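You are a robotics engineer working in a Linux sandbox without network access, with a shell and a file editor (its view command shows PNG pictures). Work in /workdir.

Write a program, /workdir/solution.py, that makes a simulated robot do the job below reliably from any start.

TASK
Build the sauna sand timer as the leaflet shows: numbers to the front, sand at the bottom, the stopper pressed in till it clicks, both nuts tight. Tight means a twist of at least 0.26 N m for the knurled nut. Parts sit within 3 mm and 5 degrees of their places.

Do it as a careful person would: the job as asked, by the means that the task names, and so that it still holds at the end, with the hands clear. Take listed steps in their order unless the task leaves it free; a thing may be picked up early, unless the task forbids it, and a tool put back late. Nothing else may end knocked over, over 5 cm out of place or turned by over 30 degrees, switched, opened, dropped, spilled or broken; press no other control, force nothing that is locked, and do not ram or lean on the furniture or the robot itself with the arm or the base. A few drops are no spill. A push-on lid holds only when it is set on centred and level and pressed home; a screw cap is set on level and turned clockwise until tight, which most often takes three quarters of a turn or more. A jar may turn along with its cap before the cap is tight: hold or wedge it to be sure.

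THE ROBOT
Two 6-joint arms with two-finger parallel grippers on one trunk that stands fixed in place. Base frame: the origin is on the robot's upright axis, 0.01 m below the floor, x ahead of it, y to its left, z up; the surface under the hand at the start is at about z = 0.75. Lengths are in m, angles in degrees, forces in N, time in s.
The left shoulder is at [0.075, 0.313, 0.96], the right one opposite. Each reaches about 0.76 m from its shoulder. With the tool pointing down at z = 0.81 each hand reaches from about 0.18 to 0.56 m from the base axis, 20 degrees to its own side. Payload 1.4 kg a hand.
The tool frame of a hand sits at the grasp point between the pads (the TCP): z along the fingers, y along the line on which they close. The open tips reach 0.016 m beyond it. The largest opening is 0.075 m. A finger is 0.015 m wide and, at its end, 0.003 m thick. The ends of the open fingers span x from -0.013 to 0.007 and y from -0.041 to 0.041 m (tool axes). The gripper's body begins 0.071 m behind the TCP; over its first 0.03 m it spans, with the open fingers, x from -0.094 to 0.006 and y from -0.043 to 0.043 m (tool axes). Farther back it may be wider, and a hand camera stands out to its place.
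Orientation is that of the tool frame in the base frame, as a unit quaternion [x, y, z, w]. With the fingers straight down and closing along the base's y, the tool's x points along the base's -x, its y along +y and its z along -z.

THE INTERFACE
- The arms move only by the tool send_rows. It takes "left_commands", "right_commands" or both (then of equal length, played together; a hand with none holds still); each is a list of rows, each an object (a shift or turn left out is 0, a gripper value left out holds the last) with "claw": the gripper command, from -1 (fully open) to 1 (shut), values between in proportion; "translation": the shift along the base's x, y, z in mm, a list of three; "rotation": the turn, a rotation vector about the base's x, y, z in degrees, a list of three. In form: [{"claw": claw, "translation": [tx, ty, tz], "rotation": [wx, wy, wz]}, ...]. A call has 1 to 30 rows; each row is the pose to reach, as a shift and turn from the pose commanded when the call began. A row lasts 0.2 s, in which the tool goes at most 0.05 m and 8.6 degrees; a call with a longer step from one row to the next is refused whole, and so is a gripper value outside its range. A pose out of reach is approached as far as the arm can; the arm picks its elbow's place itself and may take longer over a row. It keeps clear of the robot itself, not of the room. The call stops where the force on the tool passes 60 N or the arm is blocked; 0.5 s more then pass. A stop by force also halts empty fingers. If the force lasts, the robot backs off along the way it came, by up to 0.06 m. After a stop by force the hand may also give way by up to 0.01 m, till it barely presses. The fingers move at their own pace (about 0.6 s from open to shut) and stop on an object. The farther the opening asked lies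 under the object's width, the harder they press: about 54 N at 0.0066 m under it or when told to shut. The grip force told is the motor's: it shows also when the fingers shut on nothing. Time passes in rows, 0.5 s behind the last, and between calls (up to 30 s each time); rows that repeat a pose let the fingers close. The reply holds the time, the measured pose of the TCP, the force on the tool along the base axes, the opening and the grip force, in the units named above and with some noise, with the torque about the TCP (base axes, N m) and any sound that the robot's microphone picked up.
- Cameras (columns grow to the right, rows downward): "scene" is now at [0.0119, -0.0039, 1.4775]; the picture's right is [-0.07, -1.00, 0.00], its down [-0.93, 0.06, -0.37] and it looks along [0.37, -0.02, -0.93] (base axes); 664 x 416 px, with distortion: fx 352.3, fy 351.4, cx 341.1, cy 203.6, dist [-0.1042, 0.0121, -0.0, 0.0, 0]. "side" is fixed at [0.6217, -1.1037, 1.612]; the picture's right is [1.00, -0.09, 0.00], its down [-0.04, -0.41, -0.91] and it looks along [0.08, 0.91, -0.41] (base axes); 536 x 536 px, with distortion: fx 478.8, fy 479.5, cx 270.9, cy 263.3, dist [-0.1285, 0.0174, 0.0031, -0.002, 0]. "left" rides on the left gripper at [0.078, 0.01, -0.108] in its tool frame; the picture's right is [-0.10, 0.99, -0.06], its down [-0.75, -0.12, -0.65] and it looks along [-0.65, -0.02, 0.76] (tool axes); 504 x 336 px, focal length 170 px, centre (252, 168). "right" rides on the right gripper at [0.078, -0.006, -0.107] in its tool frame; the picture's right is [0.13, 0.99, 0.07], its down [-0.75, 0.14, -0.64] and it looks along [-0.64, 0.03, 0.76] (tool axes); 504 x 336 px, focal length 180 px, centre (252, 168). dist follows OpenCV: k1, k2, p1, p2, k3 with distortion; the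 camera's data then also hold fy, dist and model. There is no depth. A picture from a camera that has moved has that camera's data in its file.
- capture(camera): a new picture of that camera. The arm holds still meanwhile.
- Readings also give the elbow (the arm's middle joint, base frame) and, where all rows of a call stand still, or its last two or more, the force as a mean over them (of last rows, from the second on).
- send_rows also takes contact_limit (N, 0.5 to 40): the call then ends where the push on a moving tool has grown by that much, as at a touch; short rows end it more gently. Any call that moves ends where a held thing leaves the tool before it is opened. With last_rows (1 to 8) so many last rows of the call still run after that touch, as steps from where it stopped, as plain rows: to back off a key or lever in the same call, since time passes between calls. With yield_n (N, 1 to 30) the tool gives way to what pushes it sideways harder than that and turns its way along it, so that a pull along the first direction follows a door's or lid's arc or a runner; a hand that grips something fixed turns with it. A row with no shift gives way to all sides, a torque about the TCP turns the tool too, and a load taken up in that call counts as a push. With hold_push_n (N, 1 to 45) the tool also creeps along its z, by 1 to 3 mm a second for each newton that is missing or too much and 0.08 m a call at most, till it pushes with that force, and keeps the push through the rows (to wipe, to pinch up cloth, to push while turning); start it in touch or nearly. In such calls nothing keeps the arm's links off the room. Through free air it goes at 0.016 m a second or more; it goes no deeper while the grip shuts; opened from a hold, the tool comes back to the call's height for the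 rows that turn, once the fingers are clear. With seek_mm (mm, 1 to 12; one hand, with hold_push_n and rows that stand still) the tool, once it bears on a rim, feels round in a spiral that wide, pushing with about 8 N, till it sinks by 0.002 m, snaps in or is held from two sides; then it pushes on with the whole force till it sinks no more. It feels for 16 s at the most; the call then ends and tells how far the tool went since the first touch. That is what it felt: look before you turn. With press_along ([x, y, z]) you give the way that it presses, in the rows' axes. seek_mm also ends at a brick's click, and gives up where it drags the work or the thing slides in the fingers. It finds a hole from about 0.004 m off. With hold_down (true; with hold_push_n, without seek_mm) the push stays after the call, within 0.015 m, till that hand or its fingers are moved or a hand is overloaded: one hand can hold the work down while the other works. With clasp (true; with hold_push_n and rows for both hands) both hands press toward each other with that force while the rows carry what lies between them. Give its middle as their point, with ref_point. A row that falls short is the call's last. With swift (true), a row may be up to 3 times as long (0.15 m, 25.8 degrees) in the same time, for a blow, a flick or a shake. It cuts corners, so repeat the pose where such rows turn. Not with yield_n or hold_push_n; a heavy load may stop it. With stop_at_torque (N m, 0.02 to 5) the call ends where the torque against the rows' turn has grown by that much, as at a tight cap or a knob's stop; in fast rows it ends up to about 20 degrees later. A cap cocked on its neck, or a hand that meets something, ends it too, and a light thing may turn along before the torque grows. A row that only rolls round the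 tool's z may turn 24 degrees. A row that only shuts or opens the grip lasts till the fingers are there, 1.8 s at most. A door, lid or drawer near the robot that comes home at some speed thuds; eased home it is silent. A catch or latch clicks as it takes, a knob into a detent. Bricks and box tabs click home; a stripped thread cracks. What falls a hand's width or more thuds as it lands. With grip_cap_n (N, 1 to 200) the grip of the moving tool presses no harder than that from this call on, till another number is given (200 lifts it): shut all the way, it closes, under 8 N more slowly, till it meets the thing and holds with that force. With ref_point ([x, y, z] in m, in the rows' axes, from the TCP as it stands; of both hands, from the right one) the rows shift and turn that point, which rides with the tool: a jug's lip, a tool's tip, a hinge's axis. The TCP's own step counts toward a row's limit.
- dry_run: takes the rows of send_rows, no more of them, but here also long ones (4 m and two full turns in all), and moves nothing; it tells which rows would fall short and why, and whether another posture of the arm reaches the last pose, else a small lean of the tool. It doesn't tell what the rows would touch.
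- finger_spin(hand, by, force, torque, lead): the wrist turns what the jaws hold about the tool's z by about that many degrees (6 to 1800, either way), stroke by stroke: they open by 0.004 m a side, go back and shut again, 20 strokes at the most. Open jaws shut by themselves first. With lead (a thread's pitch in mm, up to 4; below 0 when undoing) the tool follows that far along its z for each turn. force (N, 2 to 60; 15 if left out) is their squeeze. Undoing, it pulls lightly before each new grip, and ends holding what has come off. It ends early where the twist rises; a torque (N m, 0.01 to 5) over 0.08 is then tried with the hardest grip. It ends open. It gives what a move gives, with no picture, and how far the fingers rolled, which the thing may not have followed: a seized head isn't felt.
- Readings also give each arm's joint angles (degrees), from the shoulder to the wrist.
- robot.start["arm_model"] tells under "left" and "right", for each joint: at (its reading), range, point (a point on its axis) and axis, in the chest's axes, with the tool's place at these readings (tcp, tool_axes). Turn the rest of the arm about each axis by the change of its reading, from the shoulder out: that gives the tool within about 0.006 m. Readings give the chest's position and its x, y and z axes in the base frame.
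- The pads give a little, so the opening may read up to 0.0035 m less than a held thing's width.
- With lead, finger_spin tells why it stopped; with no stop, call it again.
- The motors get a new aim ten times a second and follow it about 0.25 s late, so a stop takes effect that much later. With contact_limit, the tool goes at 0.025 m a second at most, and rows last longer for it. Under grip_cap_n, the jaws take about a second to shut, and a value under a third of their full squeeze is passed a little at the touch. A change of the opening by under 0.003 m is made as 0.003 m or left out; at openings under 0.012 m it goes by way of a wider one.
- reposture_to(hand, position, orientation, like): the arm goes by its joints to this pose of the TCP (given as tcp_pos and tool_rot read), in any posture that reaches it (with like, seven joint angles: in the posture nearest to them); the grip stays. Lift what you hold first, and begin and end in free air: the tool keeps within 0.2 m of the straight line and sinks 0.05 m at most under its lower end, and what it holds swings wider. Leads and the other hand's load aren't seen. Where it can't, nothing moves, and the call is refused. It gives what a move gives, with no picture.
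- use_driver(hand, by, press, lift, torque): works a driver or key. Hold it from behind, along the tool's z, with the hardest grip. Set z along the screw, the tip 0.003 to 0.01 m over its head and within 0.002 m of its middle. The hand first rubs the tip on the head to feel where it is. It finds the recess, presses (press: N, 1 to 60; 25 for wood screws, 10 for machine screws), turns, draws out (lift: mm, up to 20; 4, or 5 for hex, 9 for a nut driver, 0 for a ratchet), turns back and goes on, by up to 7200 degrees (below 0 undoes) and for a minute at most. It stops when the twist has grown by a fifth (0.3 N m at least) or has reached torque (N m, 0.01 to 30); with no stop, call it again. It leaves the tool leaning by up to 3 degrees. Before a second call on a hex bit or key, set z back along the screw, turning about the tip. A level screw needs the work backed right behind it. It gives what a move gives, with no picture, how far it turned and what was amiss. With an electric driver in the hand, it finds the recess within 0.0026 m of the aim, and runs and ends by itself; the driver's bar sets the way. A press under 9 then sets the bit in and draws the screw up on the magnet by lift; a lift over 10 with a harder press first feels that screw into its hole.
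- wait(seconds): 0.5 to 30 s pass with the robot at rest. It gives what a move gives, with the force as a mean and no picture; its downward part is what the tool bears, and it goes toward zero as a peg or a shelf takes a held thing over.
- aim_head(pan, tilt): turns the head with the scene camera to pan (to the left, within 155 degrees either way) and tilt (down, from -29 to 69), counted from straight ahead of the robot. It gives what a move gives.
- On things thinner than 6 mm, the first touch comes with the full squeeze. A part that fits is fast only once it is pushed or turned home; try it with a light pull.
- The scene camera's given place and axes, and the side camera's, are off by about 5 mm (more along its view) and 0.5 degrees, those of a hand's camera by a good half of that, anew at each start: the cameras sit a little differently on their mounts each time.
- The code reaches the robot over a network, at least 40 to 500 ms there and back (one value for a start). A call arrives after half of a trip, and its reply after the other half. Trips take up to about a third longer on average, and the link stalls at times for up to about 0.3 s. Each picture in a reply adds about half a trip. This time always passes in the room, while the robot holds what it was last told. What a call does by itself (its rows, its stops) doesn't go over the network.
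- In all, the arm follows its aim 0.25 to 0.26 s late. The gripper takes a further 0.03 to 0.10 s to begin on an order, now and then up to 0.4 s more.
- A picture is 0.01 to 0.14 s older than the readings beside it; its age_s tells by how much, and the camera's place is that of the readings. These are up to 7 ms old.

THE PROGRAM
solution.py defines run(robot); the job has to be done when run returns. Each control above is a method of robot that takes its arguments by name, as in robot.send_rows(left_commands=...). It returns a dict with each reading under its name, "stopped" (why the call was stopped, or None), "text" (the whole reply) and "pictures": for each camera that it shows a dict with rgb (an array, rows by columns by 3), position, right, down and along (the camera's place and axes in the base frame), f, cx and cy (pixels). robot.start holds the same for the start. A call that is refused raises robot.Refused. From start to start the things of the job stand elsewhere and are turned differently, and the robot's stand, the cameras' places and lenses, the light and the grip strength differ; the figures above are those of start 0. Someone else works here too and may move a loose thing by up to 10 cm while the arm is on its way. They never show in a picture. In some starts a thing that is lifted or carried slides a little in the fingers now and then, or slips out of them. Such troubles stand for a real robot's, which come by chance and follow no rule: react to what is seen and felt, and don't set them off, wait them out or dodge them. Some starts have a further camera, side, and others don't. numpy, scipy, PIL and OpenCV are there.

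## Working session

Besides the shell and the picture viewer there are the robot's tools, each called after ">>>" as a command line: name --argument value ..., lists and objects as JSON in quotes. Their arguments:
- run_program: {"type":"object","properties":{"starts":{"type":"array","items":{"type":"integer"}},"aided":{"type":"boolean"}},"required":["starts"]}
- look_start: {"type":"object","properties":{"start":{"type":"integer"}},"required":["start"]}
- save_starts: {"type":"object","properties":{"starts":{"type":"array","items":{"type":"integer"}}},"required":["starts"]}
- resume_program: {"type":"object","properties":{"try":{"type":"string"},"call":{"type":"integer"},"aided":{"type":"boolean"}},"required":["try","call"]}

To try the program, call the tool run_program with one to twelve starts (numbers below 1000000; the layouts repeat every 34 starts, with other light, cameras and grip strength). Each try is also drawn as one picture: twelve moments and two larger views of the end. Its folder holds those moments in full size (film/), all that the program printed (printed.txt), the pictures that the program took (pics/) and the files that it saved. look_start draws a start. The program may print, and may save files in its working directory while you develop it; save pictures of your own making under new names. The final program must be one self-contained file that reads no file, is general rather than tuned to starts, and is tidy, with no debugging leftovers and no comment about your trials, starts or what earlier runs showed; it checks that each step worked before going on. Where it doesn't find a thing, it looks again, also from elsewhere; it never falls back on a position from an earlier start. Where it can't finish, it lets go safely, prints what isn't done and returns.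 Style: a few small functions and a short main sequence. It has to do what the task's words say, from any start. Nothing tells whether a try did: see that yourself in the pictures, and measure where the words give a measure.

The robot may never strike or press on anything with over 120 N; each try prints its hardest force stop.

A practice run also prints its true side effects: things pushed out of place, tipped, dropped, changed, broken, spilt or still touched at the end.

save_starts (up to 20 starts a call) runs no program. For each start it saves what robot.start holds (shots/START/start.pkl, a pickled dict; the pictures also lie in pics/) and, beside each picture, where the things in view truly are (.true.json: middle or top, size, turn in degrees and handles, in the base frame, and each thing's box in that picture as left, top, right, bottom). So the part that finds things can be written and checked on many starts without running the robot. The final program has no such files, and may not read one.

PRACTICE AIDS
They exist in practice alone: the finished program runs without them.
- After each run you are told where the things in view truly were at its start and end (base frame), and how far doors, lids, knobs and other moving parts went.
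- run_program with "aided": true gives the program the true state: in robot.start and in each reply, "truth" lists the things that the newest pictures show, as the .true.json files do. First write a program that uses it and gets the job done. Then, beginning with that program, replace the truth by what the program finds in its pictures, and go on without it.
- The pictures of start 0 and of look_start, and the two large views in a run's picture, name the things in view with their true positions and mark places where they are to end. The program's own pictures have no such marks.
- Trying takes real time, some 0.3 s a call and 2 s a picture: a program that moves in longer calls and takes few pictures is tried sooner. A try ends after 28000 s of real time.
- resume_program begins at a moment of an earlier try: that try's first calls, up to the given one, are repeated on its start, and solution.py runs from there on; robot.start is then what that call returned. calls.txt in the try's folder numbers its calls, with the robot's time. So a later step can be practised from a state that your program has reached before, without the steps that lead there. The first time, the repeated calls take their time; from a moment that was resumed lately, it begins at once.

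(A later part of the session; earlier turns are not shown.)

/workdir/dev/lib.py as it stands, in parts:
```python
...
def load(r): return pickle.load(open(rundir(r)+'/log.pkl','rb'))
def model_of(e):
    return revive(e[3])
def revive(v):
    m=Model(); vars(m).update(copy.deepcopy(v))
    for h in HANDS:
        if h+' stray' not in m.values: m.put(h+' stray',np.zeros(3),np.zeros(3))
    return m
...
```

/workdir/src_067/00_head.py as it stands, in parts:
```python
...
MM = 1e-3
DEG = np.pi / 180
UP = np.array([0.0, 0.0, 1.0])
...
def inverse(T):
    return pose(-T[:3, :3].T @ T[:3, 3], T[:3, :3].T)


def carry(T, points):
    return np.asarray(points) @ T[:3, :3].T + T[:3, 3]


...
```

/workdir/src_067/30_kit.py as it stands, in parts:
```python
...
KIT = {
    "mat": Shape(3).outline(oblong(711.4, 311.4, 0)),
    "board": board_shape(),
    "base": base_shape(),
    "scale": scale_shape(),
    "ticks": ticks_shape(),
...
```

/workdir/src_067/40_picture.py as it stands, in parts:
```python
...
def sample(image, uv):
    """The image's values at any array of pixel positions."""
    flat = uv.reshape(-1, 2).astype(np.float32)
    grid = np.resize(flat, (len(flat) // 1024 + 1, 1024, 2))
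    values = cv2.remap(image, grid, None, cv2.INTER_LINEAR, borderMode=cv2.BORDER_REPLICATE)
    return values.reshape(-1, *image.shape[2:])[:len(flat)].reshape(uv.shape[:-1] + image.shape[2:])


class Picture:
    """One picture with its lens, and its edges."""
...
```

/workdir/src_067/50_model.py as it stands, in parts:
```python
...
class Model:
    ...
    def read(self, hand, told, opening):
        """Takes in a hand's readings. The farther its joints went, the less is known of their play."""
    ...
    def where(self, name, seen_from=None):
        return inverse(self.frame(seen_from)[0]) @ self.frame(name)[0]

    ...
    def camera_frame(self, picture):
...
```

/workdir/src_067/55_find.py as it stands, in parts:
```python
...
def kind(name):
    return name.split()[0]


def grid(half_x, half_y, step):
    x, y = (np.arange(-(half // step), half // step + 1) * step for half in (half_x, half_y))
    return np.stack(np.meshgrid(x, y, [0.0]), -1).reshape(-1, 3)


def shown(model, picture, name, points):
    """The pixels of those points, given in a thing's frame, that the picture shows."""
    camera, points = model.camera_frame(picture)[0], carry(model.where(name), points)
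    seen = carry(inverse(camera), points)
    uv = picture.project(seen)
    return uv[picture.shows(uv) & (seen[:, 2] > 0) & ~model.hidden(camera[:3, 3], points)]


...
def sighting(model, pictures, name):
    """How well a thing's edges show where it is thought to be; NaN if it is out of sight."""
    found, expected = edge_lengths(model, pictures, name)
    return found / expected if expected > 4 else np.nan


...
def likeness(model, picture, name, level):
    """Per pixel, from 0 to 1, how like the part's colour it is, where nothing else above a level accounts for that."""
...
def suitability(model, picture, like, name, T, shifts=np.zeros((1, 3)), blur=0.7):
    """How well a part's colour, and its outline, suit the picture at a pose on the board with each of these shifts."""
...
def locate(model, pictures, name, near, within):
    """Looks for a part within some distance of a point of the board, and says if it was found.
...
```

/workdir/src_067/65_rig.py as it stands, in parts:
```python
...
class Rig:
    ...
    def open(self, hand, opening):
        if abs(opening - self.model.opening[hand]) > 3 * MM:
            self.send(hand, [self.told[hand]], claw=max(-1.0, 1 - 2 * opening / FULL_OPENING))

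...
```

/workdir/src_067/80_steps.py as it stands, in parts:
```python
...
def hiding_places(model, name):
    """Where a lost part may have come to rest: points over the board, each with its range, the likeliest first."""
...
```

View /workdir/pics/b.png

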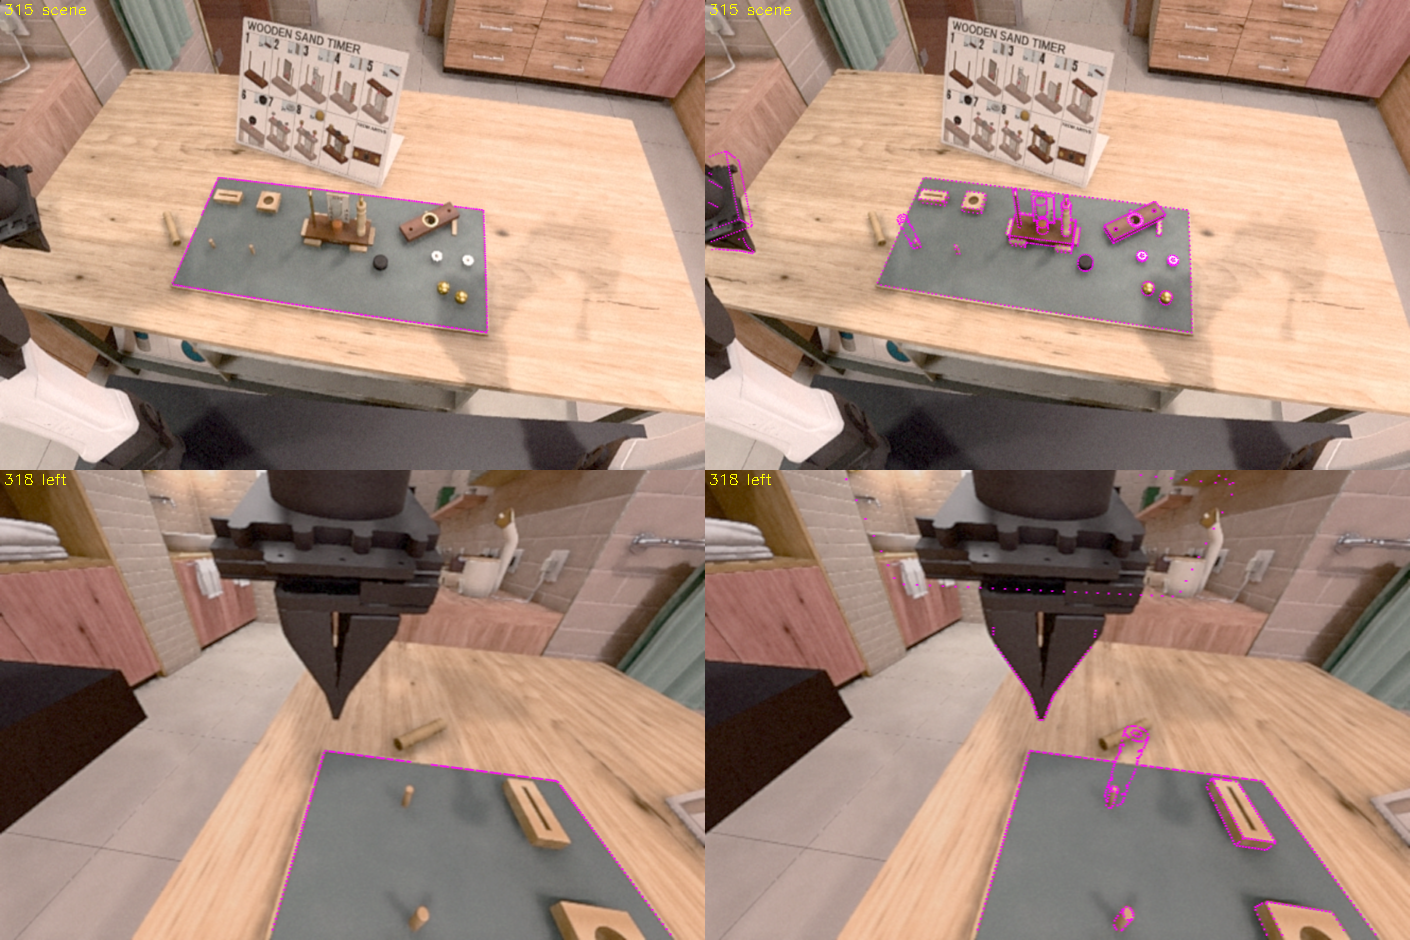

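```bash
cd /workdir/runs; for r in 05[0-9]_* 06[0-7]_*; do [ -f $r/printed.txt ] && grep -H "left the tool\|slipped out" $r/printed.txt | cut -c1-70 | head -3; done | awk -F/ '{print $1, substr($2,13,40)}' | tr '\n' ';'; echo; ls -d 05[0-9]_* 06[0-7]_* | wc -l; cat ../src/20_shape.py | sed -n '1,112p'; cat ../src/40_picture.py
```

```text
050_start50 Scale: the scale has slipped out.;050_start53 Crossbar: the crossbar has slipped out.;055_start37 Crossbar: stopped in row 9 (right hand):;060_start37 Spindle 1: the spindle 1 has slipped out;062_start206 Crossbar: stopped in row 6 (left hand): ;063_start214 Nut 1: stopped in row 8 (right hand): th;063_start224 Crossbar: stopped in row 9 (right hand):;064_start237 Spindle 1: stopped in row 10 (left hand);064_start237 Washer 1: stopped in row 7 (left hand): ;067_start241 Spindle 2: stopped in row 6 (left hand):;
72
# ---------------------------------------------------------------- shapes

class Shape:
    """A rigid thing as points on its edges and as convex solids. Sizes are given in mm."""

    def __init__(self, spacing=2.0):
        self.spacing = spacing
        self.points, self.runs, self.faces = np.zeros((0, 3)), np.zeros((0, 3)), np.zeros((0, 2, 3))
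        self.sharp = np.zeros(0, bool)
        self.solids = []

    def edges(self, starts, ends, faces, sharp=True, spacing=None):
        starts, ends = np.asarray(starts, float), np.asarray(ends, float)
        lengths = np.linalg.norm(ends - starts, axis=1)
        counts = np.maximum(1, np.round(lengths / (spacing or self.spacing))).astype(int)
        edge = np.repeat(np.arange(len(starts)), counts)
        runs = (ends - starts)[edge] / counts[edge, None]
        steps = np.concatenate([np.arange(n) + 0.5 for n in counts])
        self.points = np.vstack([self.points, (starts[edge] + runs * steps[:, None]) * MM])
        self.runs = np.vstack([self.runs, runs * MM])
        self.faces = np.vstack([self.faces, np.broadcast_to(faces, (len(starts), 2, 3))[edge]])
        self.sharp = np.append(self.sharp, np.full(len(edge), sharp))
        return self

    def solid(self, corners):
        hull = ConvexHull(np.asarray(corners) * MM)
        self.solids.append((hull.points[hull.vertices], np.unique(hull.equations.round(6), axis=0)))
        return self

    def hull(self, corners, sharp=True, spacing=None):
        hull = ConvexHull(corners)
        ends, faces = [], []
        for i, neighbours in enumerate(hull.neighbors):
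            for corner, j in enumerate(neighbours):
                pair = hull.equations[[i, j], :3]
                if i < j and pair[0] @ pair[1] < 0.99999:
                    ends.append(hull.points[np.delete(hull.simplices[i], corner)])
                    faces.append(pair)
        ends = np.array(ends)
        return self.edges(ends[:, 0], ends[:, 1], faces, sharp, spacing).solid(corners)

    def box(self, length, width, low, high, at=(0, 0), spacing=None):
        return self.hull(np.vstack([oblong(length, width, z, at) for z in (low, high)]), True, spacing)

    def outline(self, corners, spacing=None):
        """The rim of a hole or patch on a face that looks up."""
        return self.edges(corners, np.roll(corners, -1, 0), [UP, UP], True, spacing)

    def turned(self, profile, at=(0, 0), sides=32, opaque=True):
        """A body of revolution from (radius, height) pairs, foot first."""
        rings = [circle(r, z, at, sides) for r, z in profile]
        outward = unit(circle(1, 0, sides=sides) + np.roll(circle(1, 0, sides=sides), -1, 0))
        slopes = unit(np.diff([(0, profile[0][1]), *profile, (0, profile[-1][1])], axis=0))
        normals = [outward * dz - UP * dr for dr, dz in slopes]
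        for i, ring in enumerate(rings):
            self.edges(ring, np.roll(ring, -1, 0), np.stack(normals[i:i + 2], 1),
                       slopes[i] @ slopes[i + 1] < 0.5)
        for low, high, normal in zip(rings, rings[1:], normals[1:]):
            if high[0, 2] > low[0, 2]:
                self.edges(low, high, np.stack([np.roll(normal, 1, 0), normal], 1), False)
                if opaque:
                    self.solid(np.vstack([low[::2], high[::2]]))
        return self

    def gaps(self, points):
        """How far the points lie outside the solids at least."""
        return np.min([beyond(planes, points) for _, planes in self.solids], 0)

    @cached_property
    def corners(self):
        return np.vstack([corners for corners, _ in self.solids])

    @cached_property
    def bounds(self):
        """The planes of the box round the whole thing."""
        points = np.vstack([self.points, self.corners])
        return np.column_stack([np.vstack([np.eye(3), -np.eye(3)]), np.append(-points.max(0), points.min(0))])

    @cached_property
    def middle(self):
        return (self.points.min(0) + self.points.max(0)) / 2

    @cached_property
    def filling(self):
        """Points inside the solids."""
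        step = 2.5 * self.spacing * MM
        lines = [np.linspace(low, high, int((high - low) / step) + 2)[1:-1]
                 for low, high in zip(self.corners.min(0), self.corners.max(0))]
        grid = np.stack(np.meshgrid(*lines), -1).reshape(-1, 3)
        return grid[self.gaps(grid) < -1.5 * MM]

    @cached_property
    def cloud(self):
        """Points that stand for the whole thing where room is checked."""
        points = np.vstack([self.corners, self.points, self.filling])
        return points[np.unique((points / (2 * self.spacing * MM)).round(), axis=0, return_index=True)[1]]


def beyond(planes, points):
    return (planes[:, :3] @ points.T + planes[:, 3:]).max(0)


def circle(radius, z, at=(0, 0), sides=32):
    a = np.arange(sides) * 2 * np.pi / sides
    return np.column_stack([at[0] + radius * np.cos(a), at[1] + radius * np.sin(a), np.full(sides, z)])


def oblong(length, width, z, at=(0, 0)):
    return np.array([(at[0] + i * length / 2, at[1] + j * width / 2, z)
                     for i, j in ((-1, -1), (1, -1), (1, 1), (-1, 1))])


# ---------------------------------------------------------------- pictures

def sample(image, uv):
    """The image's values at any array of pixel positions."""
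    flat = uv.reshape(-1, 2).astype(np.float32)
    grid = np.resize(flat, (len(flat) // 1024 + 1, 1024, 2))
    values = cv2.remap(image, grid, None, cv2.INTER_LINEAR, borderMode=cv2.BORDER_REPLICATE)
    return values.reshape(-1, *image.shape[2:])[:len(flat)].reshape(uv.shape[:-1] + image.shape[2:])


class Picture:
    """One picture with its lens, and its edges."""

    def __init__(self, camera, shot):
        self.camera = camera
        self.rgb = shot["rgb"].astype(np.float32)
        self.size = np.array(self.rgb.shape[1::-1])
        axes = Rotation.from_matrix(np.column_stack([shot["right"], shot["down"], shot["along"]]))
        self.told_pose = pose(shot["position"], axes.as_matrix())
        self.over_board = None
        self.focal = np.array([shot["f"], shot.get("fy", shot["f"])])
        self.centre = np.array([shot["cx"], shot["cy"]]) - 0.5
        self.distortion = shot.get("dist")
        self.smooth = cv2.GaussianBlur(self.rgb, (0, 0), 0.6)
        self.grains = {0: self.edge_directions()}
        red, green, blue = np.log(self.smooth + 8).transpose(2, 0, 1)
        self.tint = np.dstack([red - green, blue - green, green])

    def edge_directions(self):
        """Per pixel, the doubled angle of the edge as a vector that is 1 long at a clear edge."""
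        light = cv2.GaussianBlur(self.rgb.mean(2), (0, 0), 2)[..., None] + 40
        gx, gy = (cv2.Scharr(self.smooth, -1, *d) / 32 / light for d in ((1, 0), (0, 1)))
        xx, yy, xy = (gx * gx).sum(2), (gy * gy).sum(2), (gx * gy).sum(2)
        grain = np.dstack([xx - yy, 2 * xy]) / (xx + yy + 0.05 ** 2)[..., None]
        grain[[0, -1]] = grain[:, [0, -1]] = 0
        return grain

    def project(self, points):
        """Pixels of points that are given in the camera's frame."""
        flat = points[..., :2] / np.maximum(points[..., 2:], 1e-3)
        if self.distortion is not None:
            k1, k2, p1, p2, k3 = self.distortion
            x, y = flat[..., :1], flat[..., 1:]
            r = x * x + y * y
            flat = (flat * (1 + k1 * r + k2 * r ** 2 + k3 * r ** 3 + 2 * p1 * y + 2 * p2 * x)
                    + r * [p2, p1])
        return flat * self.focal + self.centre

    def shows(self, uv, margin=3):
        return ((uv > margin) & (uv < self.size - 1 - margin)).all(-1)

    def match(self, uv, normals, blur=0):
        """How well the picture's edges at these pixels run across the normals, from -1 to 1."""
        if blur not in self.grains:
            self.grains[blur] = cv2.GaussianBlur(self.grains[0], (0, 0), blur)
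        found = sample(self.grains[blur], uv)
        x, y = normals[..., 0], normals[..., 1]
        return found[..., 0] * (x * x - y * y) + found[..., 1] * 2 * x * y

    def mat_edge(self, uv, normals, blur):
        """How much cooler the colour is on the mat's side of these pixels than on the table's."""
        warmth = cv2.GaussianBlur(self.tint[..., 0].clip(-0.15, 0.25), (0, 0), blur)
        return 3 * (sample(warmth, uv - normals * blur) - sample(warmth, uv + normals * blur))

    def edges_across(self, uv, normals, reach, count=4):
        """The clearest edges along each normal: their offsets in pixels, and their strengths."""
        steps = np.arange(-reach - 1, reach + 1.1, 0.5)
        lines = uv[:, None] + steps[:, None] * normals[:, None]
        along = (normals[:, ::-1] * [1, -1])[:, None]
        colours = sum(sample(self.smooth, lines + shift * along) for shift in (-0.8, 0, 0.8)) / 3
        slope = np.linalg.norm(colours[:, 2:] - colours[:, :-2], axis=2)
        before, peak, after = slope[:, :-2], slope[:, 1:-1], slope[:, 2:]
        offsets = steps[2:-2] + 0.25 * (after - before) / np.maximum(2 * peak - before - after, 1e-6)
        contrast = peak / (colours[:, 2:-2].mean(2) + 40)
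        strengths = (np.clip(self.match(lines[:, 2:-2], normals[:, None]), 0, 1) ** 2
                     * contrast / (contrast + 0.1) * ((peak > before) & (peak >= after)))
        best = np.argsort(-strengths, axis=1)[:, :count]
        return (np.clip(np.take_along_axis(offsets, best, 1), -2 * reach, 2 * reach),
                np.take_along_axis(strengths, best, 1))

    def line_across(self, uv, normals):
        """The darkest thin line along each normal: its offset in pixels, and its strength."""
        steps = np.arange(-6, 6.1, 0.1)
        lines = uv[:, None] + steps[:, None] * normals[:, None]
        shade = cv2.blur(sample(self.tint[..., 2], lines), (9, 1))
        darkness = np.minimum(shade[:, :-30], shade[:, 30:]) - shade[:, 15:-15]
        return steps[15 + darkness.argmax(1), None], (darkness.max(1, keepdims=True) / 0.15).clip(0, 1)
```

```bash
cd /workdir/dev; export OMP_NUM_THREADS=1 OPENBLAS_NUM_THREADS=1; sed -n '20,80p' lib.py; ls t_*.py | tr '\n' ' '; python - <<'E'
import json,glob
for s in (0,1,2,3,4,5):
  for f in glob.glob(f'/workdir/shots/{s}/pics/*scene*.true.json'):
    d=json.load(open(f)); d=d if isinstance(d,list) else d.get('things',d)
    for t in d:
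        if 'board' in t['name'] or 'base' in t['name'] or 'leaflet' in t['name']: print(s,t['name'],t.get('foot_top_z'),t.get('size'))
E
grep -l "> search_for" ../runs/0[56]*/log.txt | cut -d/ -f3 | tr '\n' ' '
```

```text
    m=Model(); vars(m).update(copy.deepcopy(v))
    for h in HANDS:
        if h+' stray' not in m.values: m.put(h+' stray',np.zeros(3),np.zeros(3))
    return m
def views(L):
    "call number, picture, and the model as it was when the arm next moved"
    for i,e in enumerate(L):
        if e[0]=='call' and e[2]=='capture':
            s=next((x for x in L[i:] if x[0]=='snap' and x[2] in('send','end')),None)
            yield e[1],(lambda e=e:Picture(e[3]['camera'],e[4]['pictures'][e[3]['camera']])),s,e[4].get('truth')
def true_err(m,TT):
    out={}
    for n in KIT:
        c=[T for t,T in TT.items() if kind(t)==kind(n)]
        if n in m.values and c and n not in('board','base'):
            E=m.where(n,'base'); out[n]=min(((E[:3,3]-(inverse(TT['base'])@T)[:3,3])*1000 for T in c),key=np.linalg.norm)
    return out
def rig_at(L,c,tag=None):
    e=[x for x in L if x[0]=='snap' and x[1]==c and (tag is None or x[2].startswith(tag))][-1]
    rig=Rig.__new__(Rig); rig.model=model_of(e); vars(rig).update(copy.deepcopy(e[4])); rig.drive=lambda h,p,**k: print('drive',h,len(p)); return rig
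def why(rig,hand,T):
    model,room,load=rig.model,Room(rig.model,hand),rig.load(hand)
    gap=lambda at,l=load: room.gap(lifted(at,-SAG),model.opening[hand],l)
    print('ends',[(e[:3,3],gap(e),gap(e,None)) for e in (model.where(hand),T)])
    for height in room.floor+np.arange(0.05,0.4,0.04):
        path=route(model,hand,T,height); print(round(height-room.floor,2),[int(1000*gap(model.hand_at(hand,j))) for j in path])
def heading(T): return np.arctan2(T[1,0],T[0,0])
class Tape:
    "a robot that gives the recorded replies from a call on"
    Refused=KeyError
    def __init__(s,L,c): s.c=iter([e for e in L if e[0]=='call' and e[1]>=c])
    def __getattr__(s,n): return lambda **k: next(s.c)[4]
def looks(L):
    "the call number of each look's wait, its cameras and the truth"
    C=[e for e in L if e[0]=='call']
    for i,e in enumerate(C):
        if e[2]=='wait':
            cs=list(itertools.takewhile(lambda x:x[2]=='capture',C[i+1:]))
            if cs: yield e[1],[x[3]['camera'] for x in cs],{t['name']:t for x in cs for t in x[4].get('truth') or []}
def rig_for_look(L,c):
    rig=rig_at(L,c,'pic'); rig.robot=Tape(L,c); return rig
t_al.py t_all.py t_b2.py t_bar.py t_batch.py t_board.py t_cal.py t_cb.py t_cb2.py t_cb3.py t_cb4.py t_chain.py t_conf.py t_cover.py t_face.py t_fh.py t_find.py t_free.py t_held.py t_held2.py t_held3.py t_jolt.py t_lab.py t_lie.py t_lift.py t_lift2.py t_loc.py t_own.py t_pad.py t_plan.py t_prod.py t_q.py t_read.py t_replay.py t_shift.py t_ticks.py t_wash.py t_x.py t_z.py 2 sand timer kit board [0.74, 0.781] [0.702, 0.312, 0.041]
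2 timer base [0.751, 0.894] [0.146, 0.06, 0.143]
3 sand timer kit board [0.749, 0.788] [0.668, 0.297, 0.039]
3 timer base [0.76, 0.896] [0.139, 0.057, 0.136]
050_start50 050_start53 051_start37 051_start38 055_start114 055_start37 055_start43 055_start56 056_start114 056_start37 056_start43 056_start56 059_start114 060_start114 060_start37 061_start114 062_start206 062_start213 062_start226 063_start214 063_start221 063_start222 063_start224 064_start204 064_start212 064_start228 064_start229 064_start235 064_start237 067_start240 067_start241 067_start242 
```

```bash
cd /workdir/dev; cat t_loc.py; cat dbg.py; nproc
```

```text
# t_loc.py RUN name calls...   (the last one is the state used)
from lib import *
import lib
np.set_printoptions(precision=2,suppress=True,linewidth=200)
def go(L,n,calls,v=False):
    lib.say=print if v else lambda *a:0
    ps=[]
    for c,pic,s,tr in sorted((x for x in views(L) if x[0] in calls),key=lambda x:calls.index(x[0])):
        s=next(x for x in L[[i for i,e in enumerate(L) if e[0]=='call' and e[1]==c][0]:] if x[0]=='snap' and x[2]!='pic')
        m=model_of(s); p=pic(); p.over_board=inverse(m.where('board'))@m.camera_frame(p)[0]; ps.append(p)
        TT=[t for t in tr if kind(n) in t['name'].split()] if c==calls[0] else TT
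    t=time.time(); near=on_mat(m,n); ok=locate(m,ps,n,near,0.18); mid=carry(m.where(n),KIT[n].middle*m.size)
    tt=min(TT,key=lambda t:np.linalg.norm(t['centre']-mid))
    print(n,calls,ok,(mid-tt['centre'])/MM,'tilt',np.arccos(m.where(n)[2,2].clip(-1,1))//DEG,tt['tilt'],[round(sighting(m,[p],n),2) for p in ps],round(time.time()-t),'s')
if __name__=='__main__':
    L=load('046_start48')
    for n,c in (('scale',[83,86,80]),('glass',[128,132,125]),('spindle 1',[196,200,192]),('crossbar',[329,333,326]),('washer 1',[485,489,482])): go(L,n,c)
    L=load('046_start49')
    for n,c in (('scale',[47,50,44]),('glass',[113,117,110]),('spindle 2',[227,243,224]),('crossbar',[279,283,276])): go(L,n,c)

# ---- practice harness
import pickle, time, traceback, base64, zlib, os
np.set_printoptions(precision=2, suppress=True, linewidth=200)
_LOG = []; _TXT = open('log.txt', 'w')
def say(*a): a[0] is None or print(f'[{_Spy.calls}]', *[round(float(x), 2) if isinstance(x, (float, np.floating)) else '(' + ' '.join(f'{v:.1f}' for v in x.ravel()) + ')' if isinstance(x, np.ndarray) else x for x in a], file=_TXT, flush=True)
_T0 = time.time(); _TROUBLES = [0]; _SC = [0]
class _Spy:
    calls = 0
    def __init__(s, robot): s.r = robot; s.extra = 'clock' not in robot.start; s.start = robot.wait(seconds=0.5) if s.extra else robot.start; s.Refused = robot.Refused
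    def __getattr__(s, n):
        def f(**kw):
            if time.time() - _T0 > 60 * globals().get('MINUTES', 45) or _TROUBLES[0] > globals().get('TROUBLES', 2): raise RuntimeError('cap')
            o = getattr(s.r, n)(**kw); _Spy.calls += 1
            if n == 'capture' and o.get('truth'):
                for t in o['truth']:
                    if t['name'] == 'minute scale' and _RIG[0].model.parents.get('scale') == 'base' and _SC[-1] != (t['centre'], t['tilt']): _SC.append((t['centre'], t['tilt'])); say('TRUE scale', *_SC[-1])
            _LOG.append(('call', _Spy.calls, n, kw, dict(o)))
            if n != 'capture':
                extra = [l for l in o['text'].split('\n') if not l.startswith(('clock', 'left_', 'right_', 'chest', 'head pan', 'left joints', 'right joints', 'truth', 'stops so far'))]
                if extra: say('TEXT', extra)
            return o
        return f
_RIG = [None]
def snap(tag):
    rig = _RIG[0]; d = {k: v for k, v in vars(rig).items() if k not in ('robot', 'model', 'reply')}
    _LOG.append(('snap', _Spy.calls, tag, copy.deepcopy({k: v for k, v in vars(rig.model).items() if k != 'parts'}), copy.deepcopy(d)))
_send = Rig.send
def _s(self, *a, **k):
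    snap('send'); return _send(self, *a, **k)
Rig.send = _s
_pic = Rig.picture
def _p(self, *a, **k):
    snap('pic'); return _pic(self, *a, **k)
Rig.picture = _p
_init = Rig.__init__
def _i(self, robot):
    _init(self, robot); _RIG[0] = self
    if _STATE:
        _Spy.calls, m, d = pickle.loads(zlib.decompress(base64.b64decode(_STATE[min(_STATE, key=lambda c: abs(c - robot.start['clock']))]))); vars(self.model).update(m); vars(self).update(d); self.take_in(robot.start); _Spy.calls += robot.extra
Rig.__init__ = _i
def _trace(name):
    g = globals()[name]
    def f(*a, **k):
        args = [x for x in a if isinstance(x, str)]; t = time.process_time(); snap(name + ' ' + ' '.join(args)); say('>', name, *args, *([f'{(time.time() - _T0) / 60:.1f} min'] if name in ('mount', 'tighten', 'straighten') else [])); _TROUBLES[0] += name == 'back_off'
        try: r = g(*a, **k)
        except Trouble as e: say('!', name, *args, e); raise
        if isinstance(r, (bool, np.bool_)): say('<', name, *args, r)
        return r
    globals()[name] = f; f.__name__ = name
for _n in _TRACE:
    if _n in globals(): _trace(_n)
STEPS = [(n, s and globals()[s.__name__]) for n, s in STEPS]
_survey, _fit, _STEP, _insert = survey, fit, [0], insert
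def survey(rig):
    if 'board' not in rig.model.values: _survey(rig)
def fit(rig, name, finish):
    if rig.model.parts[name] == ON_PEG: return _fit(rig, name, finish)
    _STEP[0] += 1
    if _STEP[0] <= getattr(rig, 'stage', 0) or _STEP[0] in globals().get('SKIP', ()): return
    if 'DROP' in globals():
        try: _fit(rig, name, None)
        except Trouble:
            for h in HANDS:
                if rig.load(h): let_go(rig, rig.load(h)[0])
    else: _fit(rig, name, finish)
    rig.stage = _STEP[0]
    if _STEP[0] == 14 and globals().get('FORWARD'):
        say('FORWARD test'); hand, touch = prodding_pose(rig.model, 1); make_finger(rig, hand)
        goal = lambda d: place_of(rig.model, 'scale') @ pose((0, d, 0)) @ touch
        rig.travel(hand, goal(STAND_OFF))
        for d in (12, 4, 0, -2, -4, -6, -7):
            if lean_of_scale(rig, hand) < -2.5 * MM: break
            rig.nudge(hand, 0.8 * (goal(d * MM) - rig.model.where(hand))[:3, 3])
        rig.slide(hand, pose((goal(STAND_OFF) - goal(0))[:3, 3]) @ rig.command(hand), 0.004)
        _fit(rig, name, finish)
def insert(rig, name, spin):
    if name in globals().get('DROP', ()):
        DROP.remove(name); hand = rig.model.parents[name]; d = np.random.default_rng(_Spy.calls).normal(size=2) * 0.006
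        rig.rise(hand, 0.06); rig.open(hand, rig.model.opening[hand] + 0.008)
        rig.rise(hand, 0.07); rig.shut(hand, 20); raise Trouble('DROPPED')
    _insert(rig, name, spin)
_run = run
def run(robot):
    global _T0; _T0 = time.time()
    _LOG.append(('call', 0, 'start', {}, dict(robot.start)))
    try: _run(_Spy(robot))
    except Exception: say(traceback.format_exc()); print(traceback.format_exc()[-200:])
    finally:
        snap('end'); say('cpu', round(time.process_time())); pickle.dump(_LOG, open('log.pkl', 'wb'))
2
```

```bash
cd /workdir/dev; export OMP_NUM_THREADS=1 OPENBLAS_NUM_THREADS=1; cat > mk_loc.py <<'E'
from lib import *
out=[]
for d in sorted(glob.glob('/workdir/runs/0[456]*_start*')):
    if not os.path.exists(d+'/log.txt') or '> search_for' not in open(d+'/log.txt').read() or d.split('/')[-1][:3]<'046': continue
    r=d.split('/')[-1]; L=load(r); name=None; per={}
    for i,e in enumerate(L):
        if e[0]=='call' and e[2]=='capture':
            if e[3]['camera']=='scene': scene=e; name=None
            elif name:
                s=next(x for x in L[i:] if x[0]=='snap' and x[2]!='pic'); m=model_of(s); shot=e[4]['pictures'][e[3]['camera']]; p=Picture(e[3]['camera'],shot)
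                pics.append((e[3]['camera'],shot,inverse(m.where('board'))@m.camera_frame(p)[0],e[1])); tr+=e[4].get('truth') or []
        elif e[0]=='snap' and e[2].startswith('search_for'):
            name=e[2][11:]; pics=[]; tr=list(scene[4].get('truth') or []); places=iter(hiding_places(model_of(e),name)); k=0
        elif e[0]=='snap' and name and e[2]=='locate '+name:
            near,within=next(places); per[name]=per.get(name,0)+1
            if per[name]<=3 and tr: out.append(dict(run=r,call=e[1],name=name,model=e[3],pics=[('scene',scene[4]['pictures']['scene'],None,scene[1])]+pics,near=near,within=within,truth=[t for t in tr if kind(name) in t['name'].split()]))
            pics=[]
        elif e[0]=='snap' and e[2].startswith('take'): name=None
pickle.dump(out,open('/workdir/dev/loc.pkl','wb')); print(len(out))
E
time python mk_loc.py; cat > t_loc2.py <<'E'
from lib import *
import lib
from multiprocessing import Pool
np.set_printoptions(precision=0,suppress=True,linewidth=200)
D=pickle.load(open('loc.pkl','rb'))
def setup(i):
    d=D[i]; m=revive(d['model']); ps=[]
    for cam,shot,ob,c in d['pics']: p=Picture(cam,shot); p.over_board=ob; ps.append(p)
    return d,m,ps
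def go(i):
    d,m,ps=setup(i); n=d['name']; t=time.time()
    ok=locate(m,ps,n,d['near'],d['within']); mid=carry(m.where(n),KIT[n].middle*m.size)
    if not d['truth']: return f"{i} {d['run']} no truth"
    tt=min(d['truth'],key=lambda t:np.linalg.norm(t['centre']-mid)); err=np.linalg.norm(mid-tt['centre'])/MM
    inr=[np.linalg.norm((carry(inverse(m.where('board')),np.array(t['centre']))-d['near'])[:2])<d['within'] for t in d['truth']]
    col=np.mean([suitability(m,p,likeness(m,p,n,0),n,m.values[n])[0] for p in ps])
    tl=np.arccos(m.where(n)[2,2].clip(-1,1))/DEG
    return f"{i} {d['run'].replace('_start','_')} {n[:3]} "+(f"{'ok' if err<16 else 'WRONG'} {err:.0f} t{tl:.0f}/{tt['tilt']} s{sighting(m,ps,n):.2f} c{col:.2f}" if ok else f"none{'?' if any(inr) else ''}")+f" {time.time()-t:.0f}s"
if __name__=='__main__':
    ids=[int(a) for a in sys.argv[1:]] or range(len(D))
    lib.say=(lambda *a:a[0] and print(*[np.round(x,2).tolist() if isinstance(x,(float,np.ndarray)) else x for x in a])) if os.environ.get('V') else lambda *a:0
    print(' | '.join(Pool(2).map(go,ids,1)))
E
time python t_loc2.py > /tmp/loc0.txt; cat /tmp/loc0.txt
```

```text
89
0 046_48 sca ok 3 t89/90 s0.90 c0.15 15s | 1 046_48 spi ok 2 t90/90 s0.79 c0.32 6s | 2 046_48 spi none? 0s | 3 046_49 spi none? 7s | 4 046_49 spi none? 0s | 5 046_49 spi none 6s | 6 048_80 cro ok 4 t0/0 s0.83 c0.21 5s | 7 050_50 sca WRONG 498 t89/90 s0.40 c0.40 15s | 8 050_50 sca WRONG 603 t3/90 s0.40 c0.42 23s | 9 050_50 gla ok 6 t0/0 s0.56 c0.23 4s | 10 050_50 gla ok 6 t0/0 s0.51 c0.19 6s | 11 050_50 gla ok 6 t0/0 s0.52 c0.17 4s | 12 050_50 spi ok 7 t0/0 s0.73 c0.37 7s | 13 050_50 spi ok 7 t90/90 s0.88 c0.37 10s | 14 050_50 cro ok 4 t1/0 s0.88 c0.34 8s | 15 050_50 sto ok 5 t0/0 s0.95 c0.20 4s | 16 050_50 sto ok 5 t0/0 s0.94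 c0.25 4s | 17 050_50 nut WRONG 195 t90/0 s0.53 c0.10 3s | 18 050_50 nut WRONG 211 t82/0 s0.51 c0.17 3s | 19 050_50 nut none 2s | 20 050_50 sca none 28s | 21 050_53 sca ok 4 t90/90 s0.81 c0.22 16s | 22 050_53 sca ok 3 t91/90 s0.84 c0.20 20s | 23 050_53 sca ok 4 t90/90 s0.85 c0.19 20s | 24 050_53 gla ok 3 t108/108 s0.52 c0.29 14s | 25 050_53 spi ok 3 t90/90 s0.85 c0.31 8s | 26 050_53 spi ok 3 t90/90 s0.81 c0.30 13s | 27 050_53 spi ok 4 t90/90 s0.83 c0.40 7s | 28 050_53 spi ok 3 t90/90 s0.81 c0.36 12s | 29 050_53 cro none 7s | 30 050_53 cro none 7s | 31 050_53 cro none 8s | 32 050_53 sto ok 6 t0/90 s0.71 c0.17 3s | 33 050_53 nut ok 5 t0/0 s0.79 c0.20 2s | 34 051_37 cro WRONG 18 t0/0 s0.86 c0.19 5s | 35 051_37 cro WRONG 18 t0/0 s0.87 c0.19 5s | 36 051_37 cro WRONG 18 t0/0 s0.87 c0.19 5s | 37 051_38 sto ok 3 t0/0 s0.90 c0.22 3s | 38 051_38 sto ok 3 t0/0 s0.88 c0.22 3s | 39 051_38 sto ok 2 t0/0 s0.92 c0.19 3s | 40 055_114 sca WRONG 161 t1/90 s0.45 c0.27 20s | 41 055_114 sca ok 9 t87/90 s0.53 c0.15 21s | 42 055_114 sca ok 9 t90/90 s0.52 c0.20 20s | 43 055_37 sca WRONG 18 t7/7 s0.78 c0.26 21s | 44 055_37 cro ok 14 t0/0 s0.86 c0.19 5s | 45 055_37 cro ok 13 t0/0 s0.86 c0.19 5s | 46 055_37 cro ok 14 t0/0 s0.86 c0.19 4s | 47 055_43 sca WRONG 187 t93/90 s0.47 c0.23 20s | 48 055_43 sca WRONG 119 t3/90 s0.51 c0.22 20s | 49 055_43 sca WRONG 64 t94/90 s0.40 c0.28 19s | 50 055_56 sca ok 3 t89/90 s0.70 c0.39 22s | 51 056_114 sca ok 2 t90/90 s0.75 c0.37 15s | 52 056_37 sca ok 10 t89/90 s0.79 c0.35 16s | 53 056_43 sca ok 4 t90/90 s0.80 c0.38 15s | 54 056_56 sca ok 5 t89/90 s0.75 c0.31 17s | 55 059_114 sca ok 4 t13/13 s0.79 c0.25 19s | 56 060_114 cro ok 1 t0/0 s0.88 c0.35 5s | 57 060_37 spi ok 12 t90/90 s0.81 c0.21 8s | 58 060_37 spi ok 11 t90/90 s0.82 c0.21 6s | 59 060_37 spi ok 10 t90/90 s0.82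 c0.23 6s | 60 061_114 was ok 3 t0/0 s0.71 c0.07 1s | 61 062_206 cro ok 6 t11/12 s0.82 c0.33 5s | 62 062_213 cro ok 6 t0/0 s0.87 c0.26 7s | 63 062_226 spi ok 9 t90/90 s0.75 c0.35 8s | 64 062_226 spi WRONG 16 t0/0 s0.61 c0.31 10s | 65 063_214 nut ok 8 t0/0 s0.85 c0.17 2s | 66 063_221 nut ok 7 t0/0 s0.86 c0.15 2s | 67 063_222 nut ok 4 t0/0 s0.82 c0.20 2s | 68 063_224 sca ok 2 t3/3 s0.76 c0.26 15s | 69 063_224 cro ok 2 t0/0 s0.82 c0.33 4s | 70 063_224 nut ok 2 t0/0 s0.80 c0.25 2s | 71 064_204 sca ok 5 t1/0 s0.69 c0.23 16s | 72 064_212 nut ok 2 t3/3 s0.56 c0.08 2s | 73 064_228 was ok 3 t35/39 s0.75 c0.09 1s | 74 064_229 was none? 1s | 75 064_229 was none? 1s | 76 064_229 was none? 1s | 77 064_235 sca ok 12 t0/0 s0.66 c0.23 14s | 78 064_235 sca WRONG 121 t90/0 s0.40 c0.34 26s | 79 064_235 sca WRONG 189 t93/0 s0.46 c0.26 26s | 80 064_237 spi ok 2 t0/0 s0.78 c0.31 7s | 81 064_237 was ok 2 t0/180 s0.80 c0.17 1s | 82 067_240 sca ok 5 t8/7 s0.74 c0.18 16s | 83 067_241 spi WRONG 150 t75/90 s0.42 c0.23 10s | 84 067_241 spi none? 12s | 85 067_241 spi WRONG 253 t101/90 s0.40 c0.33 11s | 86 067_242 was ok 5 t4/0 s0.75 c0.27 1s | 87 067_242 was ok 4 t4/0 s0.76 c0.26 1s | 88 067_242 was ok 5 t5/0 s0.74 c0.26 1s
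real	0m16.319s
user	0m13.281s
sys	0m1.989s

real	6m50.395s
user	13m27.478s
sys	0m1.818s
```

```bash
cd /workdir/dev; export OMP_NUM_THREADS=1 OPENBLAS_NUM_THREADS=1; cat > t_x.py <<'E'
from t_loc2 import *
for i in (2,3,7,17,29,40,47,74,83):
    d,m,ps=setup(i); print(i,d['name'],d['near']/MM,[(carry(inverse(m.where('board')),np.array(t['centre']))/MM,t['tilt']) for t in d['truth'][:2]],len(ps))
    for p in ps[:1]:
        g=grid(.55,.2,.015); g=g[np.abs(g[:,0])>.39]-UP*.012; uv=shown(m,p,'board',g); t=sample(p.tint,uv); print('     ',p.camera,len(uv),np.round(np.median(t,0)-m.mat_tint[p.camera],2).tolist(),np.round(1.48*np.median(np.abs(t-np.median(t,0)),0),2).tolist())
E
python t_x.py | sed 's/0000000[0-9]*//g; s/9999999[0-9]*//g'; sed -n '1,140p' ../src/50_model.py
```

```text
2 spindle 1 [-260. -110.    0.] [(array([-257.,  -29.,   46.]), 0), (array([-147.,  -83.,    8.]), 90)] 1
      scene 540 [0.28999999165534973, -0.2, 0.41999998688697815] [0.05, 0.05999999865889549, 0.07999999821186066]
3 spindle 2 [-293.  -53.    0.] [(array([55., 38., 63.]), 0), (array([-198., -116.,    6.]), 90)] 2
      scene 466 [0.47999998927116394, -0.18000000715255737, 0.3400000035762787] [0.03, 0.02, 0.07]
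7 scale [ 4. 46.  0.] [(array([-239., -144.,   -0.]), 90), (array([-239., -144.,   -0.]), 90)] 3
      scene 512 [0.3100000023841858, -0.25, 0.4399999976158142] [0.01, 0.02, 0.1]
17 nut 1 [ 239. -114.    0.] [(array([ 263., -197.,   -1.]), 86), (array([254., -40.,   7.]), 0)] 3
      scene 512 [0.3100000023841858, -0.25999999046325684, 0.44999998807907104] [0.01, 0.02, 0.1]
29 crossbar [  2. -89.   0.] [(array([250.,  89.,  13.]), 0), (array([250.,  89.,  13.]), 0)] 3
      scene 540 [0.44999998807907104, -0.23000000417232513, 0.20999999344348907] [0.02, 0.02, 0.15000000596046448]
40 scale [-169.  -76.    0.] [(array([-161.,  -25.,   13.]), 90), (array([-161.,  -25.,   13.]), 90)] 3
      scene 540 [0.3799999952316284, -0.5099999904632568, 0.41999998688697815] [0.01, 0.05999999865889549, 0.1]
47 scale [-187.  -35.    0.] [(array([-161.,  -40.,   16.]), 90), (array([-161.,  -40.,   16.]), 90)] 3
      scene 540 [0.4, -0.05, 0.1599999964237213] [0.03, 0.01, 0.07]
74 washer 2 [ -0.  28. 125.] [(array([-53.,  34., 125.]), 0), (array([ 49.,  35., 133.]), 60)] 3
      scene 540 [0.25, -0.30000001192092896, 0.6700000166893005] [0.03, 0.03, 0.09000000357627869]
83 spindle 2 [-278.  -40.    0.] [(array([-391.,  -20.,   -1.]), 90), (array([51., 24., 66.]), 0)] 3
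      scene 540 [0.25999999046325684, -0.1899999976158142, 0.5099999904632568] [0.01, 0.02, 0.12999999523162842]
# ---------------------------------------------------------------- the model of the scene

JOINT_ZERO_DOUBT = np.array([0.4, 0.3, 0.4, 1.6, 1.6, 2.5]) * DEG
JOINT_PLAY = np.array([0.15, 0.1, 0.12, 0.18, 0.18, 0.18]) * DEG
BACKLASH = np.array([0.15, 0, 0, 0, 0.05, 0.05]) * DEG
# A hand also strays from its readings by some millimetres, which change slowly with the arm's posture.
STRAY = np.full(3, 1.5 * MM)
PLAY_MEMORY, STRAY_MEMORY = 1.5 * DEG, 50 * DEG
EDGE_NOISE = 0.6
# A printed line tells its place far better than an edge, and nothing else shows well how the scale is turned.
TICK_WEIGHT = 20

Outline = namedtuple("Outline", "picture name points uv normals outward")


def doubt(across, up, tilt, yaw):
    """The standard deviations of a pose, from mm and degrees."""
    return np.array([across * MM, across * MM, up * MM, tilt * DEG, tilt * DEG, yaw * DEG])


def adjoint(T):
    """Takes a small shift and turn in a frame's own axes to the same motion in the outer frame."""
    A = np.zeros((6, 6))
    A[:3, :3] = A[3:, 3:] = T[:3, :3]
    A[:3, 3:] = np.cross(T[:3, 3], T[:3, :3].T).T
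    return A


def blocked(eye, points, planes):
    """Which of the lines of sight from the eye to the points pass through a convex solid."""
    start = planes[:, :3] @ eye + planes[:, 3] + 0.5 * MM
    change = (points - eye) @ planes[:, :3].T
    crossing = -start / np.where(np.abs(change) < 1e-12, 1e-12, change)
    enter = np.where(change < 0, crossing, 0).max(1)
    leave = np.where(change < 0, 1, crossing).min(1)
    return np.maximum(enter, 0) < np.minimum(leave, 1)


def crowded(outline):
    """Which points lie on inner edges that run too close beside others to be told from them."""
    offsets, normals = outline.uv - outline.uv[:, None], outline.normals
    across, along = (np.einsum("ijk,ik->ij", offsets, way) for way in (normals, normals[:, ::-1] * [1, -1]))
    across = np.where(outline.outward[:, None], across * outline.outward[:, None], np.abs(across))
    return ((np.abs(normals @ normals.T) > 0.85) & (np.abs(along) < 1.5) & (across > 0.3) & (across < 3)).any(1)


def without(outline, dropped):
    return Outline(*outline[:2], *(part[~dropped] for part in outline[2:]))


class Model:
    """Where all things are, and how far the readings are off, with their joint covariance.

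    Every thing has a pose in the frame of its parent: the board, the base, or a hand.
    """

    def __init__(self):
        self.slots, self.values, self.parents = {}, {}, {}
        self.spread = np.zeros((0, 0))
        self.joints, self.backlash, self.opening, self.mat_tint = {}, {}, {}, {}
        self.parts, self.mishaps = dict(PARTS), {hand: [] for hand in HANDS}
        self.put("size", np.array([0.96]), [0.04])
        self.put("scene", np.eye(4), doubt(5, 5, 0.5, 0.5) * [1, 1, 1.5, 1, 1, 1])
        for hand in HANDS:
            self.put(hand + " root", pose(arm_root(hand)) @ turn(1, -0.9 * DEG), doubt(6, 3, 0.5, 0.2))
            self.put(hand + " zeros", np.zeros(6), JOINT_ZERO_DOUBT)
            self.put(hand, np.eye(4), doubt(1, 1, 0.3, 0.3), hand + " wrist")
            self.put(hand + " play", np.zeros(6), JOINT_PLAY)
            self.put(hand + " stray", np.zeros(3), STRAY)

    @property
    def size(self):
        return self.values["size"][0]

    def put(self, name, value, doubts, parent=None):
        """Sets an estimate afresh."""
        if name not in self.slots:
            self.slots[name] = slice(len(self.spread), len(self.spread) + len(doubts))
            self.spread = np.pad(self.spread, (0, len(doubts)))
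        slot, change = self.slots[name], np.eye(len(self.spread))
        change[slot] = 0
        if name in KIT and parent:
            # How far a part lies from its parent's middle, or from the lens that saw it, goes with the kit's size.
            offset = (value - self.values.get(parent + " lens", np.eye(4)))[:3, 3]
            change[slot, self.slots["size"]][:3, 0] = offset @ value[:3, :3] / self.size
        self.spread = change @ self.spread @ change.T
        self.values[name], self.parents[name] = value, parent
        self.loosen(name, doubts)

    def loosen(self, name, doubts):
        slot = self.slots[name]
        self.spread[slot, slot] += np.diag(np.square(doubts))

    def unsettle(self, name, doubts):
        """Allows for a part having shifted along its parent's axes; if it is held, about the fingers' ends."""
        T = self.values[name]
        change = adjoint(inverse(T) @ (PINCH if self.parents[name] in HANDS else pose(T[:3, 3]))) * doubts
        self.spread[self.slots[name], self.slots[name]] += change @ change.T

    def turn_round(self, name, axis):
        """Swaps a thing's two ends or faces, by half a turn about an axis through its middle."""
        middle = KIT[name].middle * self.size
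        half, change = pose(middle) @ turn(axis, np.pi) @ pose(-middle), np.eye(len(self.spread))
        change[self.slots[name], self.slots[name]] = adjoint(half)
        self.values[name], self.spread = self.values[name] @ half, change @ self.spread @ change.T

    def fade(self, name, kept, doubts):
        """Keeps only some shares of an estimate, and lets its doubts grow back."""
        slot = self.slots[name]
        self.values[name] = self.values[name] * kept
        self.spread[slot] *= np.reshape(kept, (-1, 1))
        self.spread[:, slot] *= kept
        self.loosen(name, doubts * np.sqrt(1 - kept ** 2))

    def read(self, hand, told, opening):
        """Takes in a hand's readings. The farther its joints went, the less is known of their play."""
        joints = joint_angles(hand, told)[0]
        moved = joints - self.joints.get(hand, joints)
        self.backlash[hand] = (self.backlash.get(hand, 0) - moved).clip(-BACKLASH, BACKLASH)
        self.fade(hand + " play", np.exp(-np.abs(moved) / PLAY_MEMORY), JOINT_PLAY)
        self.fade(hand + " stray", np.exp(-moved @ moved / STRAY_MEMORY ** 2), STRAY)
        self.joints[hand], self.opening[hand] = joints, opening

    def joint_errors(self, hand):
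        return self.values[hand + " zeros"] + self.values[hand + " play"] + self.backlash[hand]

    def root_error(self, hand):
        return pose(self.values[hand + " stray"]) @ self.values[hand + " root"] @ pose(-arm_root(hand))

    def joints_for(self, hand, T):
        """The joint readings at which the hand truly has this pose, and the arm's length left over."""
        joints, spare = joint_angles(hand, inverse(self.root_error(hand)) @ T @ inverse(self.values[hand]))
        return joints - self.joint_errors(hand), spare

    def hand_at(self, hand, joints):
        """The hand's true pose at these joint readings."""
        T = arm_frames(hand, joints + self.joint_errors(hand))[0]
        return self.root_error(hand) @ T @ self.values[hand]

    def frame(self, name):
```

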